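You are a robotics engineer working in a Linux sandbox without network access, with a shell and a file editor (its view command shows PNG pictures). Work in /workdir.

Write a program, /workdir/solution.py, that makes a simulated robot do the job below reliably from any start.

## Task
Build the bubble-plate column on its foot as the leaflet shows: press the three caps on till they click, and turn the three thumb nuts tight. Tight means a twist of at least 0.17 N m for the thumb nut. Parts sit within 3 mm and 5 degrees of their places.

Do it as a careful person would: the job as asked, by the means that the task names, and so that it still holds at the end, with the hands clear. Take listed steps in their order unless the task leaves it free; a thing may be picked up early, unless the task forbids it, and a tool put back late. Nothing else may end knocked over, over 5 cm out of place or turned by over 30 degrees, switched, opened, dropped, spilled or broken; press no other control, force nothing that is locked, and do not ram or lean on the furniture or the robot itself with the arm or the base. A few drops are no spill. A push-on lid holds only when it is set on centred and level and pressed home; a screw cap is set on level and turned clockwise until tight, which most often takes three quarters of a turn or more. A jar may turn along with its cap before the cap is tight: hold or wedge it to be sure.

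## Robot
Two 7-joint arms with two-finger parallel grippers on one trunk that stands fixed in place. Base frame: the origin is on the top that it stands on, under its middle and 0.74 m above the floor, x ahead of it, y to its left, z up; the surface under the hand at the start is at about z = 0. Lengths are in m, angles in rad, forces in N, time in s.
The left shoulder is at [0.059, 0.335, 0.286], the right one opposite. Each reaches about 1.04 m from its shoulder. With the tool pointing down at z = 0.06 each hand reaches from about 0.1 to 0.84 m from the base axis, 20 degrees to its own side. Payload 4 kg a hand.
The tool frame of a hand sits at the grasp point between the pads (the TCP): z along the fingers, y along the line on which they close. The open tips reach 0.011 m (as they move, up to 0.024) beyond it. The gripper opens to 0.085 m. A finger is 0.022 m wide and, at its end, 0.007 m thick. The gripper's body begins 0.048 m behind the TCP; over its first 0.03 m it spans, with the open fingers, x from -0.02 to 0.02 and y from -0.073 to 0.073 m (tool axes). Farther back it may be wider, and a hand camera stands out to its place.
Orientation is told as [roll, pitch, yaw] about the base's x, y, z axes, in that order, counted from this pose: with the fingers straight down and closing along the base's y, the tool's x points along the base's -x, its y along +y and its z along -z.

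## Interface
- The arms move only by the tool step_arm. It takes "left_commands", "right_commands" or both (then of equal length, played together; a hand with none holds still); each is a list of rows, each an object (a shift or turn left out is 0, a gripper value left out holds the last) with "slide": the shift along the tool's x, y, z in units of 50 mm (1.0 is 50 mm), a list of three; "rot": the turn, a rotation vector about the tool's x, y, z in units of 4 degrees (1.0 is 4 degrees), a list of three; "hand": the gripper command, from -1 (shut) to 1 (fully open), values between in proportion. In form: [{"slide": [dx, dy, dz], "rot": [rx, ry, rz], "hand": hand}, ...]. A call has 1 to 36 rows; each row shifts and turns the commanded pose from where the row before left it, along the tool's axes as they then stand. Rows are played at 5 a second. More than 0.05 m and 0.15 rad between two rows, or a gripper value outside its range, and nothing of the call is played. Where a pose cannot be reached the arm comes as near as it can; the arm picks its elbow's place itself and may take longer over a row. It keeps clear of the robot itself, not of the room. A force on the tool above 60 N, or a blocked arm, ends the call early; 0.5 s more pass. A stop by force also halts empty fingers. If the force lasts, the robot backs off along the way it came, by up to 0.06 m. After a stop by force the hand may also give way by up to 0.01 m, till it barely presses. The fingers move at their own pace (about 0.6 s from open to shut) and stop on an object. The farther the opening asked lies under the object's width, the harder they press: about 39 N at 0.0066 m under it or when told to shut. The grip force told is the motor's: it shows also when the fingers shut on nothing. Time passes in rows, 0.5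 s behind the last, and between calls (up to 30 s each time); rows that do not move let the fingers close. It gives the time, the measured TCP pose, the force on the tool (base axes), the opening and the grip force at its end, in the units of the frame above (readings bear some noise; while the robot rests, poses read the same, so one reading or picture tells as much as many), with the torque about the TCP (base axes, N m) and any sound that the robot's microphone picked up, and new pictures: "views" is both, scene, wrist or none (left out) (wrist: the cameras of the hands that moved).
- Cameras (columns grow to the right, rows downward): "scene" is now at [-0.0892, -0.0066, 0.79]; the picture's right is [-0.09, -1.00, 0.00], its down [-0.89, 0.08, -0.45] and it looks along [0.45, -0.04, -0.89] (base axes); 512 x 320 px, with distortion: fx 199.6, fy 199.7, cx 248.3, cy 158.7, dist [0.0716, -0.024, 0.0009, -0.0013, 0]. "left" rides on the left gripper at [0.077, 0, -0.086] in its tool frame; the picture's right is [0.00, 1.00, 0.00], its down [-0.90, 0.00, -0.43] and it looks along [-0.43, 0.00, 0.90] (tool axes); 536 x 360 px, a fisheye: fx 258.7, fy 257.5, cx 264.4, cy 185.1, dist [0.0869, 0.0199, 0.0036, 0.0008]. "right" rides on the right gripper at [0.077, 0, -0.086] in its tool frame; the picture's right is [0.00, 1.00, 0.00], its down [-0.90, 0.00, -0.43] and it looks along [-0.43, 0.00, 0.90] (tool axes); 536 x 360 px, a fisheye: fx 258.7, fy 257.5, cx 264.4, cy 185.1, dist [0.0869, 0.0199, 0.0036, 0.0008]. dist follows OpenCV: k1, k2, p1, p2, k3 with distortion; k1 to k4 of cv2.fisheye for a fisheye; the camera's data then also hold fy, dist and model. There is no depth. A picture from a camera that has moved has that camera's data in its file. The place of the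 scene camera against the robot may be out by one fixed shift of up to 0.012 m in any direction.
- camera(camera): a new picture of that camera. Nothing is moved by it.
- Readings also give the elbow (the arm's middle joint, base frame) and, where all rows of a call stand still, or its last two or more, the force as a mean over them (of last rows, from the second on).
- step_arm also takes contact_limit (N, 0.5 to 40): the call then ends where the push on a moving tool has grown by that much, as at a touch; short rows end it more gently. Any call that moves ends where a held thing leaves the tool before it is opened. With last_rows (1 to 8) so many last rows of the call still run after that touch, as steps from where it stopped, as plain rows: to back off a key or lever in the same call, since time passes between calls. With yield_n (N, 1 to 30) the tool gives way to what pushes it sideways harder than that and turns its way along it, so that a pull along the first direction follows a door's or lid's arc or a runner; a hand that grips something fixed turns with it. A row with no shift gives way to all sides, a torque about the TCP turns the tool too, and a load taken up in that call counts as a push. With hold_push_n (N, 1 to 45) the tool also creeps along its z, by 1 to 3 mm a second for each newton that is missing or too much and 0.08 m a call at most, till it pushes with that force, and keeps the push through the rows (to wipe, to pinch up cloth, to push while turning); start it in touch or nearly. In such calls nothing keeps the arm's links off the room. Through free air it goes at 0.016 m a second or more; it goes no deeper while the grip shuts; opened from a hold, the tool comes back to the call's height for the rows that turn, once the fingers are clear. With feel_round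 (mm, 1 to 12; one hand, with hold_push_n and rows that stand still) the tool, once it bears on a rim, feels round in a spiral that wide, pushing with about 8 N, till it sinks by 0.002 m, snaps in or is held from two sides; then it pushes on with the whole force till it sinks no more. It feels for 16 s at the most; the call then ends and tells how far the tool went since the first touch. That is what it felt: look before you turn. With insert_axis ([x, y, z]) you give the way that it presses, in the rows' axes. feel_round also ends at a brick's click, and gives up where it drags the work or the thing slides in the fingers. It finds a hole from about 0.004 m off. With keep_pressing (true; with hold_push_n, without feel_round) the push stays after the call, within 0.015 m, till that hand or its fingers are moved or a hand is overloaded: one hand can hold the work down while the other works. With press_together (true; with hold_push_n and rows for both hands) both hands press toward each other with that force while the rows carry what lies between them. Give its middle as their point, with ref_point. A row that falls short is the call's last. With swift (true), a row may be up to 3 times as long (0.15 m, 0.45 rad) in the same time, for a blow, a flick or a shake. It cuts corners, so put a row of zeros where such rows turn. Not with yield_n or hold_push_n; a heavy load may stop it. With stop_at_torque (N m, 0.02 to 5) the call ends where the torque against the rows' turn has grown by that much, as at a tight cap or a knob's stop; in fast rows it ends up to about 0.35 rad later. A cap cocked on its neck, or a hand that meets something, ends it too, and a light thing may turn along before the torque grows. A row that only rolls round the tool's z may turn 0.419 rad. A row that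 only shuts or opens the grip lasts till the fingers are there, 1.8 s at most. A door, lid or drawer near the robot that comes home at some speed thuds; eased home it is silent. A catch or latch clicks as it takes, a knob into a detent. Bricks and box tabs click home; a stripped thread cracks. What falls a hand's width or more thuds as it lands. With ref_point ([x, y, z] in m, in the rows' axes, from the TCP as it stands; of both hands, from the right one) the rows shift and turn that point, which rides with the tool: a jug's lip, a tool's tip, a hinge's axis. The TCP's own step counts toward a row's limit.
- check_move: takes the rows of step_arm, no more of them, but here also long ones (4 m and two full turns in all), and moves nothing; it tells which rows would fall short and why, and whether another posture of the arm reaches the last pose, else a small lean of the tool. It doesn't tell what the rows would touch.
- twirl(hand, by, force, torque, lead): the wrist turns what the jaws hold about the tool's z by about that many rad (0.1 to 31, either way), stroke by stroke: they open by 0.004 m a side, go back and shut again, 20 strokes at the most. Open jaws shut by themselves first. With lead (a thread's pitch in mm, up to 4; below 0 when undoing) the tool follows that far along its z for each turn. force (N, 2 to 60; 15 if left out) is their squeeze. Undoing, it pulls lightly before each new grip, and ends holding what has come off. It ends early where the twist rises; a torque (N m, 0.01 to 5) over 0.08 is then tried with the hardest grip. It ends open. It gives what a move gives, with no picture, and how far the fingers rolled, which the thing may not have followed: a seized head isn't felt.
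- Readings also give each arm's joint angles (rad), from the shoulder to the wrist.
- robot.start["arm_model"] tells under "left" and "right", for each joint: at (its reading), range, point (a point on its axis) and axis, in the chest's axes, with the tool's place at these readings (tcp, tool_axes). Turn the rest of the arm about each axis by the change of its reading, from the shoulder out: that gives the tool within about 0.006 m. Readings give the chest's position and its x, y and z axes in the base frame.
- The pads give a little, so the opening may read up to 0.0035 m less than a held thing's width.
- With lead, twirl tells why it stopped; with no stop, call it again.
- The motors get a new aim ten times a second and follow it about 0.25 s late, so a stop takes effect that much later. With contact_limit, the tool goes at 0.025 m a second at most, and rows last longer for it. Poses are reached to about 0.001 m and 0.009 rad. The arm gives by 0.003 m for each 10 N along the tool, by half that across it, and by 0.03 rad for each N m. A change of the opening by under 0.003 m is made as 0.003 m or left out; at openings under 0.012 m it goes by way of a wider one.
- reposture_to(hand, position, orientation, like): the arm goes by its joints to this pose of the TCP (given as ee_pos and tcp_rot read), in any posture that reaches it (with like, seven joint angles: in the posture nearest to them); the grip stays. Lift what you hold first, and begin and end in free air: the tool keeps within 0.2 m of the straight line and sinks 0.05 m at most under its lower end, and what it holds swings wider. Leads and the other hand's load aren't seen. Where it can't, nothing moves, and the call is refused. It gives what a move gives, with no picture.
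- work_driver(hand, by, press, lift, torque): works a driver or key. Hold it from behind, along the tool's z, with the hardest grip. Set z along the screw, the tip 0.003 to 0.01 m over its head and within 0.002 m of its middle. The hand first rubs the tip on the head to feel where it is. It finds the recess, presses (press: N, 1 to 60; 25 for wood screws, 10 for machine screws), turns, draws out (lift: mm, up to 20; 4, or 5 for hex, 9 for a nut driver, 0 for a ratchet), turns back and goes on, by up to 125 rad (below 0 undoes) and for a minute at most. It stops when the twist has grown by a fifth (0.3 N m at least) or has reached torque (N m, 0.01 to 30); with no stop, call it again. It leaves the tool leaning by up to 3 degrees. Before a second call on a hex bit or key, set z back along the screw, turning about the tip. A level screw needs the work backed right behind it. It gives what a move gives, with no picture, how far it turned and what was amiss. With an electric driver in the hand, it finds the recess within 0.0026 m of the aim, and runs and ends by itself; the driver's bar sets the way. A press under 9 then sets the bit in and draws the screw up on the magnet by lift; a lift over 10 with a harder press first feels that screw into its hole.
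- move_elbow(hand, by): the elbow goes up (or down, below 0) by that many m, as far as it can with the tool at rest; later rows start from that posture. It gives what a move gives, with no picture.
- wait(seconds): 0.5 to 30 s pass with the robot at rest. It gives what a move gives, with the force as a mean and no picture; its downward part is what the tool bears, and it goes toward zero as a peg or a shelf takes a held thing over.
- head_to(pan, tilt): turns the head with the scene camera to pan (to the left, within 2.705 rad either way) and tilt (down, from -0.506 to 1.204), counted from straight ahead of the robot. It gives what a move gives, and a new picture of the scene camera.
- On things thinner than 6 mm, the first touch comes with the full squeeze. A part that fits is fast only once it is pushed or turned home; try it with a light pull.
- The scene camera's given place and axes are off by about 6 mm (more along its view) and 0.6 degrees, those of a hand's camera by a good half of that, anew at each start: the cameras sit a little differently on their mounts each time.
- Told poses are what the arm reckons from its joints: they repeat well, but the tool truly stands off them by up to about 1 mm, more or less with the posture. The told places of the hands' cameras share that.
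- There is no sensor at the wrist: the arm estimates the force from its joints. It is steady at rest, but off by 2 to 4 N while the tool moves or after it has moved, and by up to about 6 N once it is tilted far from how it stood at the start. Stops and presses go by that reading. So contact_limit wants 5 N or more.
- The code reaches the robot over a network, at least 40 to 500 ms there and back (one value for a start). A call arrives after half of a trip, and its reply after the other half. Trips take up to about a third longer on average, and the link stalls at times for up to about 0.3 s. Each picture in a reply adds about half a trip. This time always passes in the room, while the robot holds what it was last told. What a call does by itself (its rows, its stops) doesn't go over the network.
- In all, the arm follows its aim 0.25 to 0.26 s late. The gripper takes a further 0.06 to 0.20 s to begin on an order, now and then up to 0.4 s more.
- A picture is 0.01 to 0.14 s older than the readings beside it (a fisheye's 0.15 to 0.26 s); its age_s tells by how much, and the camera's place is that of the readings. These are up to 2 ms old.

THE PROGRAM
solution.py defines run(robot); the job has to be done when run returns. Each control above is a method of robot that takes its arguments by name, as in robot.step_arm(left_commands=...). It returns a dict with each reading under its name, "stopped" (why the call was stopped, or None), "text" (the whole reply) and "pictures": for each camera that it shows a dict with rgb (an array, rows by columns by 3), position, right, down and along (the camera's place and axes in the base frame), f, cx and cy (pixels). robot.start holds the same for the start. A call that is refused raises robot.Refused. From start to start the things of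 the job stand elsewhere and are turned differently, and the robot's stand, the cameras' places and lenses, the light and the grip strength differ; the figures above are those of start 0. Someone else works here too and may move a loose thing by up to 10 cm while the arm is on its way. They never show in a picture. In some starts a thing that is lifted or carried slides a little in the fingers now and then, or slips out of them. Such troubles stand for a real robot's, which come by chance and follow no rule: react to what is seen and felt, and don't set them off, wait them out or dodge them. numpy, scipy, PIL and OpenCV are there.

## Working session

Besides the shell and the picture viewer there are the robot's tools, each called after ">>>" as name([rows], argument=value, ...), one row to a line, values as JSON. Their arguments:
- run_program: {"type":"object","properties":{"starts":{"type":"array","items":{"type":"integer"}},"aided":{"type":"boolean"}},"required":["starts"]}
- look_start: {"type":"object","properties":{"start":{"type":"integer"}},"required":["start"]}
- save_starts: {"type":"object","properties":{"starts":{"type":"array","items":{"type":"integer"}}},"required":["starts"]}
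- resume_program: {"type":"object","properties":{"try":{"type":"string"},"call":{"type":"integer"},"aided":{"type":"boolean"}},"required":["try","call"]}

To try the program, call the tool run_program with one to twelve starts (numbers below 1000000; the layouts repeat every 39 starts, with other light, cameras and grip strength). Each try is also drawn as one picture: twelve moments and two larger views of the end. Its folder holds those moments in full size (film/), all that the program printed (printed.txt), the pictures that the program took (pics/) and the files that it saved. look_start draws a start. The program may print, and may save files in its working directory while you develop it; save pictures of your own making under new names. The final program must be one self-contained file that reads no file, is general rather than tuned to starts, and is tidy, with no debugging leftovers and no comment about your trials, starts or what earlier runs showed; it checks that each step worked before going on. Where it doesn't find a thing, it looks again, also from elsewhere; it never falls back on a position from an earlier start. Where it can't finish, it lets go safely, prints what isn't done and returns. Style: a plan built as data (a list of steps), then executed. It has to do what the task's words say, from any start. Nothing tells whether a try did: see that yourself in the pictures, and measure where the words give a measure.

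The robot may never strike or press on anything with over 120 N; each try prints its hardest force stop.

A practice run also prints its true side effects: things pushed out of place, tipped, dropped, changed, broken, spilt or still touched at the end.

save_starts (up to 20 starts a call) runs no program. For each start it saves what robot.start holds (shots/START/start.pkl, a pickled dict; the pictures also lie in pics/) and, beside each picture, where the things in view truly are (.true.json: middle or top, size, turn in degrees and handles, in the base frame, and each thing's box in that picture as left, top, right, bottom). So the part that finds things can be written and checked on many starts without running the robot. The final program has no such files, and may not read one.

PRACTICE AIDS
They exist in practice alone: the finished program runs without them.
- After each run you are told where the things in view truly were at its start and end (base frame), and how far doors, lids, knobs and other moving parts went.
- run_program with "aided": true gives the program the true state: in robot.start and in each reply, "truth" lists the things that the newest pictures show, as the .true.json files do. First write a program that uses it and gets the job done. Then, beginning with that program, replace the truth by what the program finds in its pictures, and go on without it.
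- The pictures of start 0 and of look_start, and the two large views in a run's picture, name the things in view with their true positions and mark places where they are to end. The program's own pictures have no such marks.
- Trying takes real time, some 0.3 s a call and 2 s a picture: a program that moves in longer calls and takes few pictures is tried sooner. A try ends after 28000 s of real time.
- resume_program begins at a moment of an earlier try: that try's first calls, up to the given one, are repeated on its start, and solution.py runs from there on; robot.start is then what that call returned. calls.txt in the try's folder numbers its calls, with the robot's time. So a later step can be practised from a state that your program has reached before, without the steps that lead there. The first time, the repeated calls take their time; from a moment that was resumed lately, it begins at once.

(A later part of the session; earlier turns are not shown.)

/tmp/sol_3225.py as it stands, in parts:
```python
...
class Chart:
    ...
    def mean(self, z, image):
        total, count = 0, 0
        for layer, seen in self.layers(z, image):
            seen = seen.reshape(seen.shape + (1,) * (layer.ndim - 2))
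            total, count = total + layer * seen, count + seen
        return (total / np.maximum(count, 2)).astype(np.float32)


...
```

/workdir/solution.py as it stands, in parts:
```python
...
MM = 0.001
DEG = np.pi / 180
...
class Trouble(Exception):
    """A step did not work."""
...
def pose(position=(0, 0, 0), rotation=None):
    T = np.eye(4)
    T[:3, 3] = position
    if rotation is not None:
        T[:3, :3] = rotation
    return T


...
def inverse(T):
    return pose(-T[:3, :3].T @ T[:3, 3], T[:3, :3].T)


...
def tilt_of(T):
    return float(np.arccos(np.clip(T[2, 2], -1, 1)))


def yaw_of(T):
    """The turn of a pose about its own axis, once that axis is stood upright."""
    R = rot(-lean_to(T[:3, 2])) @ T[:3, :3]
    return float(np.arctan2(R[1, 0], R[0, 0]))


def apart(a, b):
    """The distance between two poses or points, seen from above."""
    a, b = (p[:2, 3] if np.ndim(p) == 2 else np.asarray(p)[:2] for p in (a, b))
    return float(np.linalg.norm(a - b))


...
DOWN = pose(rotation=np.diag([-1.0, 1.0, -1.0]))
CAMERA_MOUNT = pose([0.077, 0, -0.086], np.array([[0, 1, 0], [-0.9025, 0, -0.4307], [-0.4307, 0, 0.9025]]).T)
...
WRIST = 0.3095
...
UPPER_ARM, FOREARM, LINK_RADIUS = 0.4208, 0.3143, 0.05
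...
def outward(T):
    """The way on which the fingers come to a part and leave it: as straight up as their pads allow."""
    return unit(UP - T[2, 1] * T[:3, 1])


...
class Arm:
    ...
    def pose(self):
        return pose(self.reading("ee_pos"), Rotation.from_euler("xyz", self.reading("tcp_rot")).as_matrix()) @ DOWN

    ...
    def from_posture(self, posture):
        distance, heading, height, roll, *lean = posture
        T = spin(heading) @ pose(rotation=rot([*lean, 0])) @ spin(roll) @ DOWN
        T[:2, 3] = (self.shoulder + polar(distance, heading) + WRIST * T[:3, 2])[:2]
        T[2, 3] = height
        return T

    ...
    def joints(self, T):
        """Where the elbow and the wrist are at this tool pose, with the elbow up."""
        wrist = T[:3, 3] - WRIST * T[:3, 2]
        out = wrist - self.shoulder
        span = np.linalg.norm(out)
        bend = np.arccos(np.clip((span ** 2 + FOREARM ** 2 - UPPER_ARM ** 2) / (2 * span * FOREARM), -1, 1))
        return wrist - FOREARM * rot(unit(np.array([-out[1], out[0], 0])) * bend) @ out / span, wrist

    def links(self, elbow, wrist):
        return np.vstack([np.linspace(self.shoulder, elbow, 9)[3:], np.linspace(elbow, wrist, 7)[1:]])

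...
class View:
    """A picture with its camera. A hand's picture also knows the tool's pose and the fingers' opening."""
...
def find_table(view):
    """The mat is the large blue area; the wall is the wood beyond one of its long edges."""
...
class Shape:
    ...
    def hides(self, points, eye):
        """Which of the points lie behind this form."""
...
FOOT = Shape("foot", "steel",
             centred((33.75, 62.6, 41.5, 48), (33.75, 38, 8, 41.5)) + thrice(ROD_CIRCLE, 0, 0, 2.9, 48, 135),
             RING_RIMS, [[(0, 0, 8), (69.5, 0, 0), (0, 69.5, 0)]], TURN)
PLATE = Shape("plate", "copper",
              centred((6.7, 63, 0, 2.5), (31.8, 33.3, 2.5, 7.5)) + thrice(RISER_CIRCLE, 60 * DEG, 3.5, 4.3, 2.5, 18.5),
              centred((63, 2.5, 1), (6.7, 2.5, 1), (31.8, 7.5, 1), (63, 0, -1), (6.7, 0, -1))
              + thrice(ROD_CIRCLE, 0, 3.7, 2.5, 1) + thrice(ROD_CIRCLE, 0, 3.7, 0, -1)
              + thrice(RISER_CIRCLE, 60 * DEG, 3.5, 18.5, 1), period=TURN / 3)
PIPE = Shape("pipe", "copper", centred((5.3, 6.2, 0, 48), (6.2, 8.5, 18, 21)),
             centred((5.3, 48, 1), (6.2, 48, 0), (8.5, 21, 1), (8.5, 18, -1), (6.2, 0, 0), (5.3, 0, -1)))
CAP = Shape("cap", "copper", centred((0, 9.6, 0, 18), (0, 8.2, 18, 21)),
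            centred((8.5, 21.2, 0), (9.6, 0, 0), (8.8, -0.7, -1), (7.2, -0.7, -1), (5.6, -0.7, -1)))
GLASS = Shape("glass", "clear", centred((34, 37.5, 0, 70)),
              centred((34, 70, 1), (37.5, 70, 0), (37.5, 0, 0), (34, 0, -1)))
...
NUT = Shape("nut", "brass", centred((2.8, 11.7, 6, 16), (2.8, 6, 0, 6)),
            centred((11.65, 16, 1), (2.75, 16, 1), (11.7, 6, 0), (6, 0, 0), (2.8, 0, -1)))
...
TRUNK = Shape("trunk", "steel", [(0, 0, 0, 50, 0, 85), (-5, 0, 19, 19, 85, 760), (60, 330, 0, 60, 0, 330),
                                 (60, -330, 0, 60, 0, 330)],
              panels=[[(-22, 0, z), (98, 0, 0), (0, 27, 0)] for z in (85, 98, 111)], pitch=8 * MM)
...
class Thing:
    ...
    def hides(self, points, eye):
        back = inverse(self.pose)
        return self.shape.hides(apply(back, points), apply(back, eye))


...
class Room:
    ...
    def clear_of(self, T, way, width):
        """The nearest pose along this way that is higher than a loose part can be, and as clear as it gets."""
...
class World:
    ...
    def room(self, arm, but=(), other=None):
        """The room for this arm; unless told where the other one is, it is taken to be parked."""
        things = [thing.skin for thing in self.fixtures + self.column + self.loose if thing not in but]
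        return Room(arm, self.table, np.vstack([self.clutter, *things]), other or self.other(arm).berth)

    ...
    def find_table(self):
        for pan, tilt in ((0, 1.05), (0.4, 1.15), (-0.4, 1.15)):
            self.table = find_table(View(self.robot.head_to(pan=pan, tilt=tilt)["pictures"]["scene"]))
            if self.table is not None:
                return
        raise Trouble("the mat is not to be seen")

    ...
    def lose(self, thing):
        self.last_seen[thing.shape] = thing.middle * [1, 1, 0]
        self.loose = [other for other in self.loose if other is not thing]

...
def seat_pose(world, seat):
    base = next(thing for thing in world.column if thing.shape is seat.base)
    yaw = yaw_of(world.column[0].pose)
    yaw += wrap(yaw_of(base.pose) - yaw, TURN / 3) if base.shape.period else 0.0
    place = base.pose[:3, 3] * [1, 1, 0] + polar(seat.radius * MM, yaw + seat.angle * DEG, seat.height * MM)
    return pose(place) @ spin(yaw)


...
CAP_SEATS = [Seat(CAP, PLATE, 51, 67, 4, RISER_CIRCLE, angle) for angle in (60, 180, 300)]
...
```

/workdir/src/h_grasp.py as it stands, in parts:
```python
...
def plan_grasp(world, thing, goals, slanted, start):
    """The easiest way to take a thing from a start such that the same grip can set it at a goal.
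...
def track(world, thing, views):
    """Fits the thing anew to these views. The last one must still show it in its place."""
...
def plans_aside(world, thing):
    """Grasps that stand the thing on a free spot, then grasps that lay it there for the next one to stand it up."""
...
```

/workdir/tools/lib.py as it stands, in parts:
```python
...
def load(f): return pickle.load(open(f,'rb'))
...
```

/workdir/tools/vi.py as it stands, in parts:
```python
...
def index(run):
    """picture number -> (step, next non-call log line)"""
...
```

```bash
cd /workdir; grep -n "^TRUNK" -A3 solution.py; grep -n "def hides" -A10 solution.py; grep -n "def apart" -A5 solution.py; grep -n "track(" src/*.py | cut -c1-140; grep -n "def track" -A14 src/h_grasp.py | cut -c1-130
cat > /tmp/r4.py <<'E'
import sys; sys.path.insert(0,'/workdir/tools')
from lib import *
import json
start=load('/workdir/shots/1122/start.pkl')
class R:
    Refused=KeyError
    def __init__(s): s.start=start
    def wait(s,**k): return {}
w=World(R()); A={a.name:a for a in w.arms}
def view(f):
    d=json.load(open(f[:-3]+'json')); d['rgb']=cv2.imread(f)[...,::-1].copy()
    n=f.split('_')[-1][:-4]
    if n=='scene': return View(d)
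    Rm=np.array([d[a] for a in('right','down','along')]).T; u,_,vt=np.linalg.svd(Rm)
    return View(d,A[n],pose(d['position'],u@vt)@inverse(CAMERA_MOUNT),0.0851)
P='/workdir/runs/056_start1122/pics/'
w.table=find_table(view(P+'001_scene.png'))
cap=Thing(CAP,pose([0.1,-0.03,0]))
for n in (482,519,555,591,628,662,697,732):
    v=view(P+f'{n}_right.png'); print(n,v.tool[:3,3],round(yaw_of(v.tool)/DEG),round(tilt_of(v.tool@DOWN)/DEG),v.eye,w.fixtures[0].hides(cap.skin,v.eye).mean())
foot=pose([0.29,0.05,0]); w.column=[Thing(FOOT,foot),Thing(PLATE,pose([0.29,0.05,0.048])),Thing(PIPE,pose([0.29,0.05,0.033]))]
w.loose=[cap,Thing(GLASS,pose([0.109,-0.14,0])),Thing(NUT,pose([0.212,-0.066,0])),Thing(NUT,pose([0.143,0.038,0]))]
for a in w.arms:
    a.parked=True; a.foot=foot
    T=a.from_posture([0.4,a.side*70*DEG,0.36,np.pi,0,0]); hand=T[:3,3]-np.linspace(0.02,WRIST,7)[:,None]*T[:3,2]; links=a.links(*a.joints(T))
    a.berth=(np.vstack([hand,links]),np.array([0.06,0.1,0.1,0.1,0.06,0.06,0.06]+[LINK_RADIUS+0.025]*len(links)))
for i in range(6):
    g=plan_grasp(w,cap,[(a,seat_pose(w,CAP_SEATS[2])) for a in w.arms],False,cap.pose)
    if g.cost>2.8: g=next(plans_aside(w,cap))
    over=w.room(g.arm).clear_of(g.tool,outward(g.tool),g.opening); eye=(over@CAMERA_MOUNT)[:3,3]
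    print('TRY',i,g.arm.name,round(g.cost,2),over[:3,3],round(yaw_of(g.tool)/DEG),eye,w.fixtures[0].hides(cap.skin,eye).mean(),flush=True)
    g.arm.balked.append(g.tool)
E
timeout 50 python3 -u /tmp/r4.py | grep -v "  grasp"
```

```text
663:TRUNK = Shape("trunk", "steel", [(0, 0, 0, 50, 0, 85), (-5, 0, 19, 19, 85, 760), (60, 330, 0, 60, 0, 330),
664-                                 (60, -330, 0, 60, 0, 330)],
665-              panels=[[(-22, 0, z), (98, 0, 0), (0, 27, 0)] for z in (85, 98, 111)], pitch=8 * MM)
666-
598:    def hides(self, points, eye):
599-        """Which of the points lie behind this form."""
600-        hidden = np.zeros(len(points), bool)
601-        rays, skin = eye - points + 1e-9, 0.2 * MM
602-        for x, y, inner, outer, bottom, top in self.tubes if self.colour != "clear" else ():
603-            a, b = (bottom + skin - points[:, 2]) / rays[:, 2], (top - skin - points[:, 2]) / rays[:, 2]
604-            enter, leave = np.maximum(np.minimum(a, b), 0), np.minimum(np.maximum(a, b), 1)
605-            start, way = points[:, :2] - [x, y], rays[:, :2]
606-            nearest = np.minimum(np.maximum(-(start * way).sum(1) / (way * way).sum(1), enter), leave)
607-            radii = [np.hypot(*(start + share[:, None] * way).T) for share in (nearest, enter, leave)]
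608-            hidden |= (enter < leave) & (radii[0] < outer - skin) & (np.maximum(*radii[1:]) > inner + skin)
--
682:    def hides(self, points, eye):
683-        back = inverse(self.pose)
684-        return self.shape.hides(apply(back, points), apply(back, eye))
685-
686-
687-# ---------------------------------------------------------------- fitting forms to pictures
688-
689-CAMERA_LEEWAY = [4 * MM] * 3 + [0.6 * DEG] * 3 + [0.01, 2.0, 2.0]
690-
691-
692-def outline(thing, view, others=(), spacing=2.0):
101:def apart(a, b):
102-    """The distance between two poses or points, seen from above."""
103-    a, b = (p[:2, 3] if np.ndim(p) == 2 else np.asarray(p)[:2] for p in (a, b))
104-    return float(np.linalg.norm(a - b))
105-
106-
src/h_grasp.py:98:def track(world, thing, views):
src/h_grasp.py:140:        track(world, thing, views)
src/h_grasp.py:143:    track(world, thing, views)
98:def track(world, thing, views):
99-    """Fits the thing anew to these views. The last one must still show it in its place."""
100-    others = around(thing.middle, world.things(thing))
101-    leeway = np.minimum(leeway_of(thing) + TURNING * bool(thing.shape.period), [1, 1, 0.5 * MM, 1, 1, 1])
102-    last = refine(thing, views[-1:], leeway, others, (4, 2.5, 1.5))
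103-    note("    track", thing.shape.name, np.round((last.middle - thing.middle) / MM, 1), round(last.support, 2), round(credit(l
104-    faded = credit(last, views[-1:], others) < STILL_THERE.get(thing.shape, 0.7 * LIKELY)
105-    if faded or apart(last.middle, thing.middle) > 4 * MM:
106-        world.lose(thing)
107-        raise Trouble(f"the {thing.shape.name} is no longer in its place")
108-    thing.pose = refine(thing, views, leeway, others, (2.5, 1.5)).pose
109-    note("     ->", tell(thing.pose), versus(thing))  #D
110-
111-
112-def way_out(world, thing):
482 [ 0.1028 -0.0326  0.1082] 63 0 [0.04   0.0124 0.194 ] 1.0
519 [ 0.1026 -0.0327  0.1082] 146 0 [0.0398 0.0119 0.1942] 1.0
555 [ 0.1033 -0.0341  0.1081] -5 0 [0.0408 0.0114 0.1938] 1.0
591 [ 0.1037 -0.0325  0.1097] 161 1 [0.0411 0.0122 0.1958] 1.0
628 [ 0.1033 -0.0335  0.1088] 157 0 [0.0407 0.0112 0.1948] 1.0
662 [ 0.104  -0.0328  0.1081] 26 0 [0.041  0.0125 0.1935] 1.0
697 [ 0.103  -0.0318  0.108 ] 84 0 [0.0406 0.0135 0.1939] 1.0
732 [ 0.103  -0.0329  0.1077] 147 0 [0.0436 0.0161 0.1937] 1.0
TRY 0 right 1.57 [ 0.1032 -0.0324  0.1094] -144 [0.0409 0.0129 0.1954] 1.0
TRY 1 right 1.64 [ 0.104  -0.0297  0.1094] 176 [ 0.0272 -0.0351  0.1954] 0.09259259259259259
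TRY 2 left 1.76 [ 0.104  -0.0297  0.1094] 176 [ 0.0272 -0.0351  0.1954] 0.09259259259259259
TRY 3 left 1.8 [ 0.1032 -0.0324  0.1414] 36 [ 0.1655 -0.0776  0.2274] 0.0
TRY 4 left 1.8 [ 0.104  -0.0306  0.1114] 8 [ 0.1802 -0.0413  0.1974] 0.0
TRY 5 left 1.86 [ 0.1032 -0.0324  0.1094] -144 [0.0409 0.0129 0.1954] 1.0
```

```bash
cd /workdir; python3 - <<'E'
f='/workdir/src/h_grasp.py'; s=open(f).read()
s=s.replace('''def track(world, thing, views):
    """Fits the thing anew to these views. The last one must still show it in its place."""
''','''def track(world, thing, views, grasp):
    """Fits the thing anew to these views. The last one must still show it in its place.

    A grasp from which the robot's trunk hides the thing is not chosen again.
    """
''')
s=s.replace('''    if faded or apart(last.middle, thing.middle) > 4 * MM:
        world.lose(thing)
''','''    if faded or apart(last.middle, thing.middle) > 4 * MM:
        if Thing(TRUNK, pose()).hides(thing.skin, views[-1].eye).any():
            grasp.arm.balked.append(grasp.tool)
            raise Trouble(f"the trunk hides the {thing.shape.name} from the {grasp.arm.name} hand")
        world.lose(thing)
''')
assert s.count("    track(world, thing, views)\n")==2
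s=s.replace("    track(world, thing, views)\n","    track(world, thing, views, grasp)\n")
open(f,'w').write(s)
E
python3 tools/build.py --final && diff /tmp/final_055.py solution.py; cp solution.py /tmp/final_057.py; python3 -c "import solution"; awk 'length>120' solution.py | wc -l
python3 - <<'E'
s=open('/tmp/r4.py').read()
s=s[:s.index("for i in range(6):")]+'''
g=plan_grasp(w,cap,[(a,seat_pose(w,CAP_SEATS[2])) for a in w.arms],False,cap.pose)
for n in (697,732):
    try: track(w,cap,[view(P+f'{n}_right.png')],g); print('ok')
    except Trouble as e: print('TROUBLE',e,len(g.arm.balked))
'''
open('/tmp/r5.py','w').write(s)
E
timeout 30 python3 -u /tmp/r5.py | tail -4 | cut -c1-150
```

```text
1540,1541c1540,1544
< def track(world, thing, views):
<     """Fits the thing anew to these views. The last one must still show it in its place."""
---
> def track(world, thing, views, grasp):
>     """Fits the thing anew to these views. The last one must still show it in its place.
> 
>     A grasp from which the robot's trunk hides the thing is not chosen again.
>     """
1546a1550,1552
>         if Thing(TRUNK, pose()).hides(thing.skin, views[-1].eye).any():
>             grasp.arm.balked.append(grasp.tool)
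>             raise Trouble(f"the trunk hides the {thing.shape.name} from the {grasp.arm.name} hand")
1580c1586
<         track(world, thing, views)
---
>         track(world, thing, views, grasp)
1583c1589
<     track(world, thing, views)
---
>     track(world, thing, views, grasp)
0
    track cap [-0.7 -0.2  0. ] 0.23 0.07
TROUBLE the trunk hides the cap from the right hand 1
    track cap [ 0.5 -0.9 -0. ] 0.24 0.07
TROUBLE the trunk hides the cap from the right hand 2
```

>>> run_program(starts=[1161,1157,1139,1143,1151,1163])

```text
start 1161: the program ran to its end; ended at 2757 s after 1476 calls; force stops 0; side effects: none; picture: runs/058_start1161/film.png
truly, at the start (base frame, m): bubble plate middle [0.426, 0.127, 0.009], turned 0.0 degrees; overflow pipe middle [0.163, 0.18, 0.024], turned 24.0 degrees; sight glass middle [0.109, -0.14, 0.035], turned -159.0 degrees; red gasket middle [0.419, -0.035, 0.005], turned -77.0 degrees; brass flange middle [0.333, -0.205, 0.018], turned 41.0 degrees; bubble cap middle [0.159, 0.106, 0.011], turned -139.0 degrees; bubble cap middle [0.1, -0.03, 0.011], turned 93.0 degrees; bubble cap middle [0.251, 0.212, 0.011], turned -83.0 degrees; thumb nut middle [0.212, -0.066, 0.008], turned -105.0 degrees; thumb nut middle [0.182, -0.326, 0.008], turned 75.0 degrees; thumb nut middle [0.143, 0.038, 0.008], turned -37.0 degrees; plate rest middle [0.35, 0.23, 0.009], turned -90.0 degrees; leaflet middle [0.606, 0.072, 0.133], turned -90.0 degrees; peg block middle [0.33, 0.37, 0.015], turned -90.0 degrees
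truly, at the end (base frame, m): bubble plate middle [0.29, 0.05, 0.057], turned 30.0 degrees; overflow pipe middle [0.29, 0.05, 0.057], turned -24.0 degrees; sight glass middle [0.29, 0.049, 0.085], turned -3.0 degrees; brass flange middle [0.29, 0.05, 0.141], turned 30.0 degrees; thumb nut middle [0.344, 0.05, 0.135], turned -137.0 degrees; thumb nut middle [0.263, 0.003, 0.135], turned -66.0 degrees; thumb nut middle [0.263, 0.097, 0.135], turned -121.0 degrees; label feeder middle [0.346, -0.965, 0.038], turned -90.0 degrees
The column is built: all three caps clicked and all three nuts are tight.

start 1157: the program ran to its end; ended at 3165 s after 1921 calls; force stops 0; side effects: none; picture: runs/058_start1157/film.png
truly, at the start (base frame, m): bubble plate middle [0.38, 0.185, 0.023], turned 89.0 degrees; overflow pipe middle [0.341, 0.334, 0.024], turned 20.0 degrees; sight glass middle [0.259, -0.121, 0.035], turned -125.0 degrees; red gasket middle [0.318, -0.307, 0.005], turned 115.0 degrees; brass flange middle [0.46, -0.164, 0.018], turned -5.0 degrees; bubble cap middle [0.266, -0.204, 0.011], turned -144.0 degrees; bubble cap middle [0.231, 0.108, 0.011], turned 75.0 degrees; bubble cap middle [0.155, 0.213, 0.011], turned 56.0 degrees; thumb nut middle [0.414, -0.404, 0.008], turned -161.0 degrees; thumb nut middle [0.097, -0.028, 0.008], turned 69.0 degrees; thumb nut middle [0.436, -0.33, 0.008], turned 41.0 degrees; leaflet middle [0.648, -0.007, 0.133], turned -91.0 degrees; plate rest middle [0.324, 0.204, 0.009], turned -87.0 degrees; peg block middle [0.38, 0.32, 0.015], turned -90.0 degrees
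truly, at the end (base frame, m): bubble plate middle [0.34, 0.0, 0.057], turned 30.0 degrees; sight glass middle [0.34, 0.0, 0.085], turned -53.0 degrees; brass flange middle [0.34, 0.0, 0.141], turned 30.0 degrees; thumb nut middle [0.313, -0.047, 0.135], turned -159.0 degrees; thumb nut middle [0.394, 0.0, 0.135], turned 136.0 degrees; thumb nut middle [0.313, 0.047, 0.135], turned 26.0 degrees
The column is built: all three caps clicked and all three nuts are tight.

start 1139: the program ran to its end; ended at 2926 s after 1505 calls; force stops 0; side effects: none; picture: runs/058_start1139/film.png
truly, at the start (base frame, m): bubble plate middle [0.34, 0.185, 0.023], turned -130.0 degrees; overflow pipe middle [0.298, 0.385, 0.024], turned 96.0 degrees; sight glass middle [0.18, -0.143, 0.035], turned 174.0 degrees; red gasket middle [0.403, -0.377, 0.005], turned -112.0 degrees; brass flange middle [0.405, -0.176, 0.018], turned 121.0 degrees; bubble cap middle [0.48, 0.401, 0.011], turned 23.0 degrees; bubble cap middle [0.15, 0.053, 0.011], turned 132.0 degrees; bubble cap middle [0.17, 0.299, 0.011], turned 29.0 degrees; thumb nut middle [0.277, -0.211, 0.008], turned 170.0 degrees; thumb nut middle [0.282, -0.149, 0.008], turned -113.0 degrees; thumb nut middle [0.227, 0.059, 0.008], turned 79.0 degrees; plate rest middle [0.301, 0.224, 0.009], turned -58.0 degrees; peg block middle [0.38, 0.32, 0.015], turned -90.0 degrees; leaflet middle [0.631, -0.024, 0.133], turned -97.0 degrees
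truly, at the end (base frame, m): bubble plate middle [0.34, 0.0, 0.057], turned 150.0 degrees; overflow pipe middle [0.34, 0.0, 0.057], turned 89.0 degrees; sight glass middle [0.339, 0.001, 0.085], turned 114.0 degrees; brass flange middle [0.34, -0.001, 0.141], turned 30.0 degrees; bubble cap middle [0.35, -0.018, 0.062], turned -60.0 degrees; bubble cap middle [0.35, 0.018, 0.062], turned 152.0 degrees; bubble cap middle [0.319, 0.0, 0.062], turned -8.0 degrees; thumb nut middle [0.313, -0.047, 0.135], turned 174.0 degrees; thumb nut middle [0.313, 0.047, 0.135], turned -15.0 degrees; thumb nut middle [0.394, 0.0, 0.135], turned -43.0 degrees
set cap 3 on its riser: the left arm was stopped in row 11 (left hand): the held thing left the tool; the commanded pose is now the measured one
The column is built: all three caps clicked and all three nuts are tight.

start 1143: the program ran to its end; ended at 2865 s after 1533 calls; force stops 0; side effects: none; picture: runs/058_start1143/film.png
truly, at the start (base frame, m): bubble plate middle [0.215, 0.06, 0.014], turned 110.0 degrees; overflow pipe middle [0.445, 0.432, 0.024], turned -14.0 degrees; sight glass middle [0.236, -0.154, 0.035], turned -37.0 degrees; red gasket middle [0.362, -0.321, 0.005], turned -145.0 degrees; brass flange middle [0.421, -0.121, 0.018], turned -97.0 degrees; bubble cap middle [0.241, -0.062, 0.011], turned 156.0 degrees; bubble cap middle [0.203, 0.373, 0.011], turned 121.0 degrees; bubble cap middle [0.457, 0.319, 0.011], turned -77.0 degrees; thumb nut middle [0.428, -0.223, 0.008], turned 60.0 degrees; thumb nut middle [0.269, -0.269, 0.008], turned 89.0 degrees; thumb nut middle [0.103, 0.009, 0.008], turned -110.0 degrees; plate rest middle [0.4, 0.23, 0.009], turned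 -90.0 degrees; leaflet middle [0.637, 0.122, 0.133], turned -94.0 degrees; peg block middle [0.38, 0.37, 0.015], turned -90.0 degrees
truly, at the end (base frame, m): bubble plate middle [0.34, 0.05, 0.057], turned 150.0 degrees; sight glass middle [0.34, 0.05, 0.085], turned 39.0 degrees; brass flange middle [0.34, 0.05, 0.141], turned -90.0 degrees; thumb nut middle [0.313, 0.097, 0.135], turned -35.0 degrees; thumb nut middle [0.313, 0.003, 0.135], turned 87.0 degrees; thumb nut middle [0.394, 0.05, 0.135], turned 180.0 degrees; copper cup middle [0.165, -0.995, 0.021], turned -90.0 degrees
set cap 2 on its riser: the cap is no longer in its place
The column is built: all three caps clicked and all three nuts are tight.

start 1151: the program ran to its end; ended at 3126 s after 1693 calls; force stops 0; side effects: none; picture: runs/058_start1151/film.png
truly, at the start (base frame, m): bubble plate middle [0.395, 0.281, 0.027], turned 87.0 degrees; overflow pipe middle [0.247, 0.193, 0.024], turned 142.0 degrees; sight glass middle [0.15, 0.103, 0.035], turned -18.0 degrees; red gasket middle [0.182, -0.029, 0.005], turned 8.0 degrees; brass flange middle [0.39, -0.091, 0.018], turned -161.0 degrees; bubble cap middle [0.517, 0.417, 0.011], turned 150.0 degrees; bubble cap middle [0.173, 0.269, 0.011], turned 111.0 degrees; bubble cap middle [0.5, 0.105, 0.011], turned -129.0 degrees; thumb nut middle [0.363, -0.361, 0.008], turned 45.0 degrees; thumb nut middle [0.224, -0.262, 0.008], turned 89.0 degrees; thumb nut middle [0.424, -0.239, 0.008], turned -96.0 degrees; leaflet middle [0.657, 0.071, 0.133], turned -89.0 degrees; plate rest middle [0.385, 0.31, 0.009], turned -106.0 degrees; peg block middle [0.38, 0.42, 0.015], turned -90.0 degrees
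truly, at the end (base frame, m): bubble plate middle [0.34, 0.1, 0.057], turned 150.0 degrees; sight glass middle [0.34, 0.099, 0.085], turned 109.0 degrees; brass flange middle [0.34, 0.1, 0.141], turned 151.0 degrees; thumb nut middle [0.313, 0.053, 0.135], turned 99.0 degrees; thumb nut middle [0.313, 0.147, 0.135], turned -89.0 degrees; thumb nut middle [0.394, 0.1, 0.135], turned -88.0 degrees; copper cup middle [0.165, -0.945, 0.021], turned -90.0 degrees; yellow box middle [0.245, -0.945, 0.012], turned -85.0 degrees; label feeder middle [0.396, -0.915, 0.038], turned -90.0 degrees
The column is built: all three caps clicked and all three nuts are tight.

start 1163: the program ran to its end; ended at 3395 s after 1817 calls; force stops 0; side effects: none; picture: runs/058_start1163/film.png
truly, at the start (base frame, m): bubble plate middle [0.453, 0.141, 0.024], turned 104.0 degrees; overflow pipe middle [0.227, 0.212, 0.024], turned -133.0 degrees; sight glass middle [0.165, -0.017, 0.035], turned 89.0 degrees; red gasket middle [0.516, -0.389, 0.005], turned -26.0 degrees; brass flange middle [0.376, -0.176, 0.018], turned -178.0 degrees; bubble cap middle [0.198, 0.066, 0.011], turned -51.0 degrees; bubble cap middle [0.517, 0.012, 0.011], turned 148.0 degrees; bubble cap middle [0.56, 0.282, 0.011], turned -97.0 degrees; thumb nut middle [0.49, -0.057, 0.008], turned -23.0 degrees; thumb nut middle [0.364, -0.428, 0.008], turned -152.0 degrees; thumb nut middle [0.458, -0.007, 0.008], turned 66.0 degrees; plate rest middle [0.404, 0.154, 0.009], turned -101.0 degrees; leaflet middle [0.652, -0.019, 0.133], turned -92.0 degrees; peg block middle [0.38, 0.32, 0.015], turned -90.0 degrees
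truly, at the end (base frame, m): bubble plate middle [0.34, -0.001, 0.057], turned 30.0 degrees; overflow pipe middle [0.339, -0.001, 0.057], turned -180.0 degrees; sight glass middle [0.339, -0.001, 0.085], turned 105.0 degrees; brass flange middle [0.34, -0.001, 0.141], turned 150.0 degrees; bubble cap middle [0.35, 0.017, 0.062], turned -99.0 degrees; bubble cap middle [0.319, -0.001, 0.062], turned 145.0 degrees; bubble cap middle [0.35, -0.018, 0.062], turned -120.0 degrees; thumb nut middle [0.313, -0.047, 0.135], turned 115.0 degrees; thumb nut middle [0.313, 0.047, 0.135], turned -149.0 degrees; thumb nut middle [0.394, 0.0, 0.135], turned 69.0 degrees
put the pipe into the plate: the right arm was stopped in row 6 (right hand): the held thing left the tool; the commanded pose is now the measured one
lay the gasket on the glass: the right arm was stopped in row 4 (right hand): the held thing left the tool; the commanded pose is now the measured one
set nut 2 on its rod: the right arm was stopped in row 7 (right hand): the held thing left the tool; the commanded pose is now the measured one
The column is built: all three caps clicked and all three nuts are tight.
```

```bash
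cd /workdir; cmp solution.py /tmp/final_057.py && echo same; python3 - <<'E'
import cv2,glob,numpy as np
ims=[]
for r in sorted(glob.glob('runs/058_start*')):
    fs=sorted(glob.glob(r+'/film/*.png'))
    a=cv2.imread(fs[1]); b=cv2.imread(fs[-1])
    im=np.hstack([a[10:350,70:570],b[10:350,70:570]]); cv2.putText(im,r[-4:],(10,30),0,1,(0,0,255),2)
    ims.append(im)
cv2.imwrite('v/end0.png',np.vstack([np.hstack(ims[i:i+2]) for i in range(0,6,2)]))
E
```

```text
same
```

View /workdir/v/end0.png

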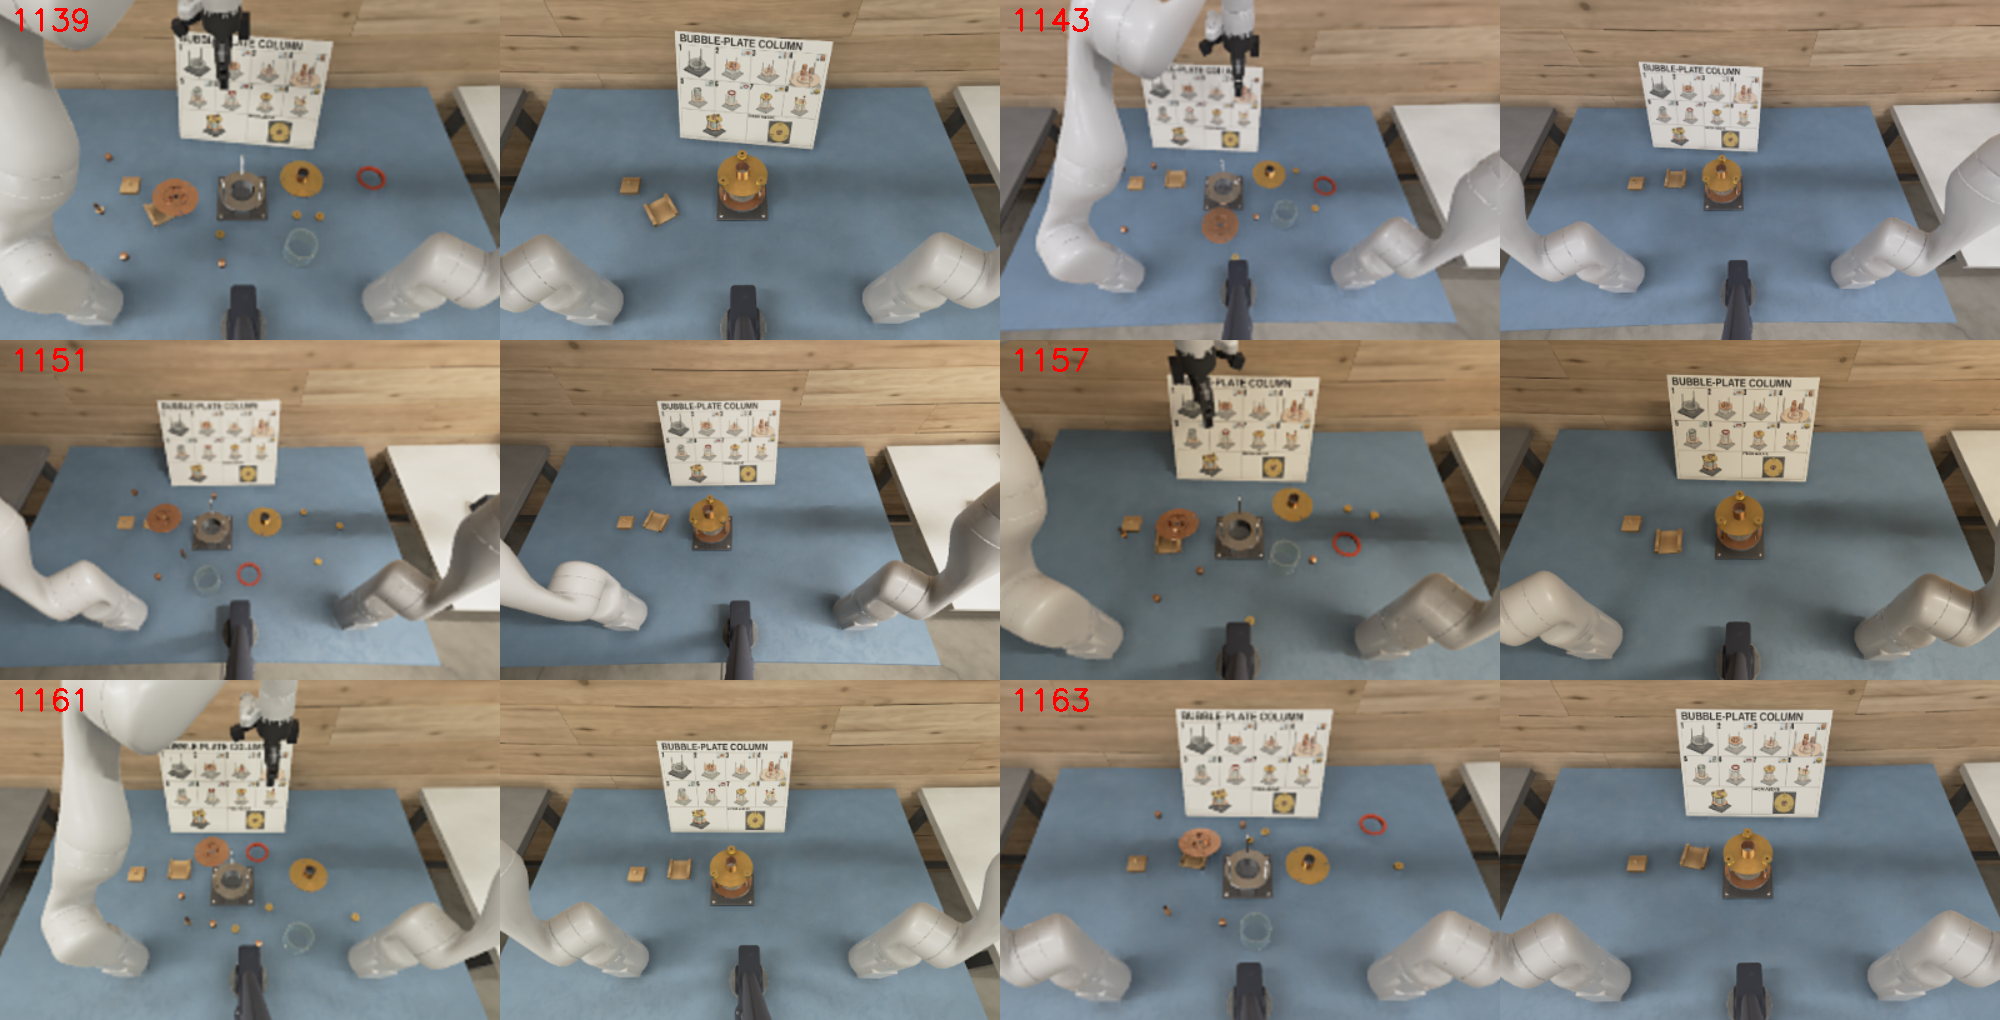

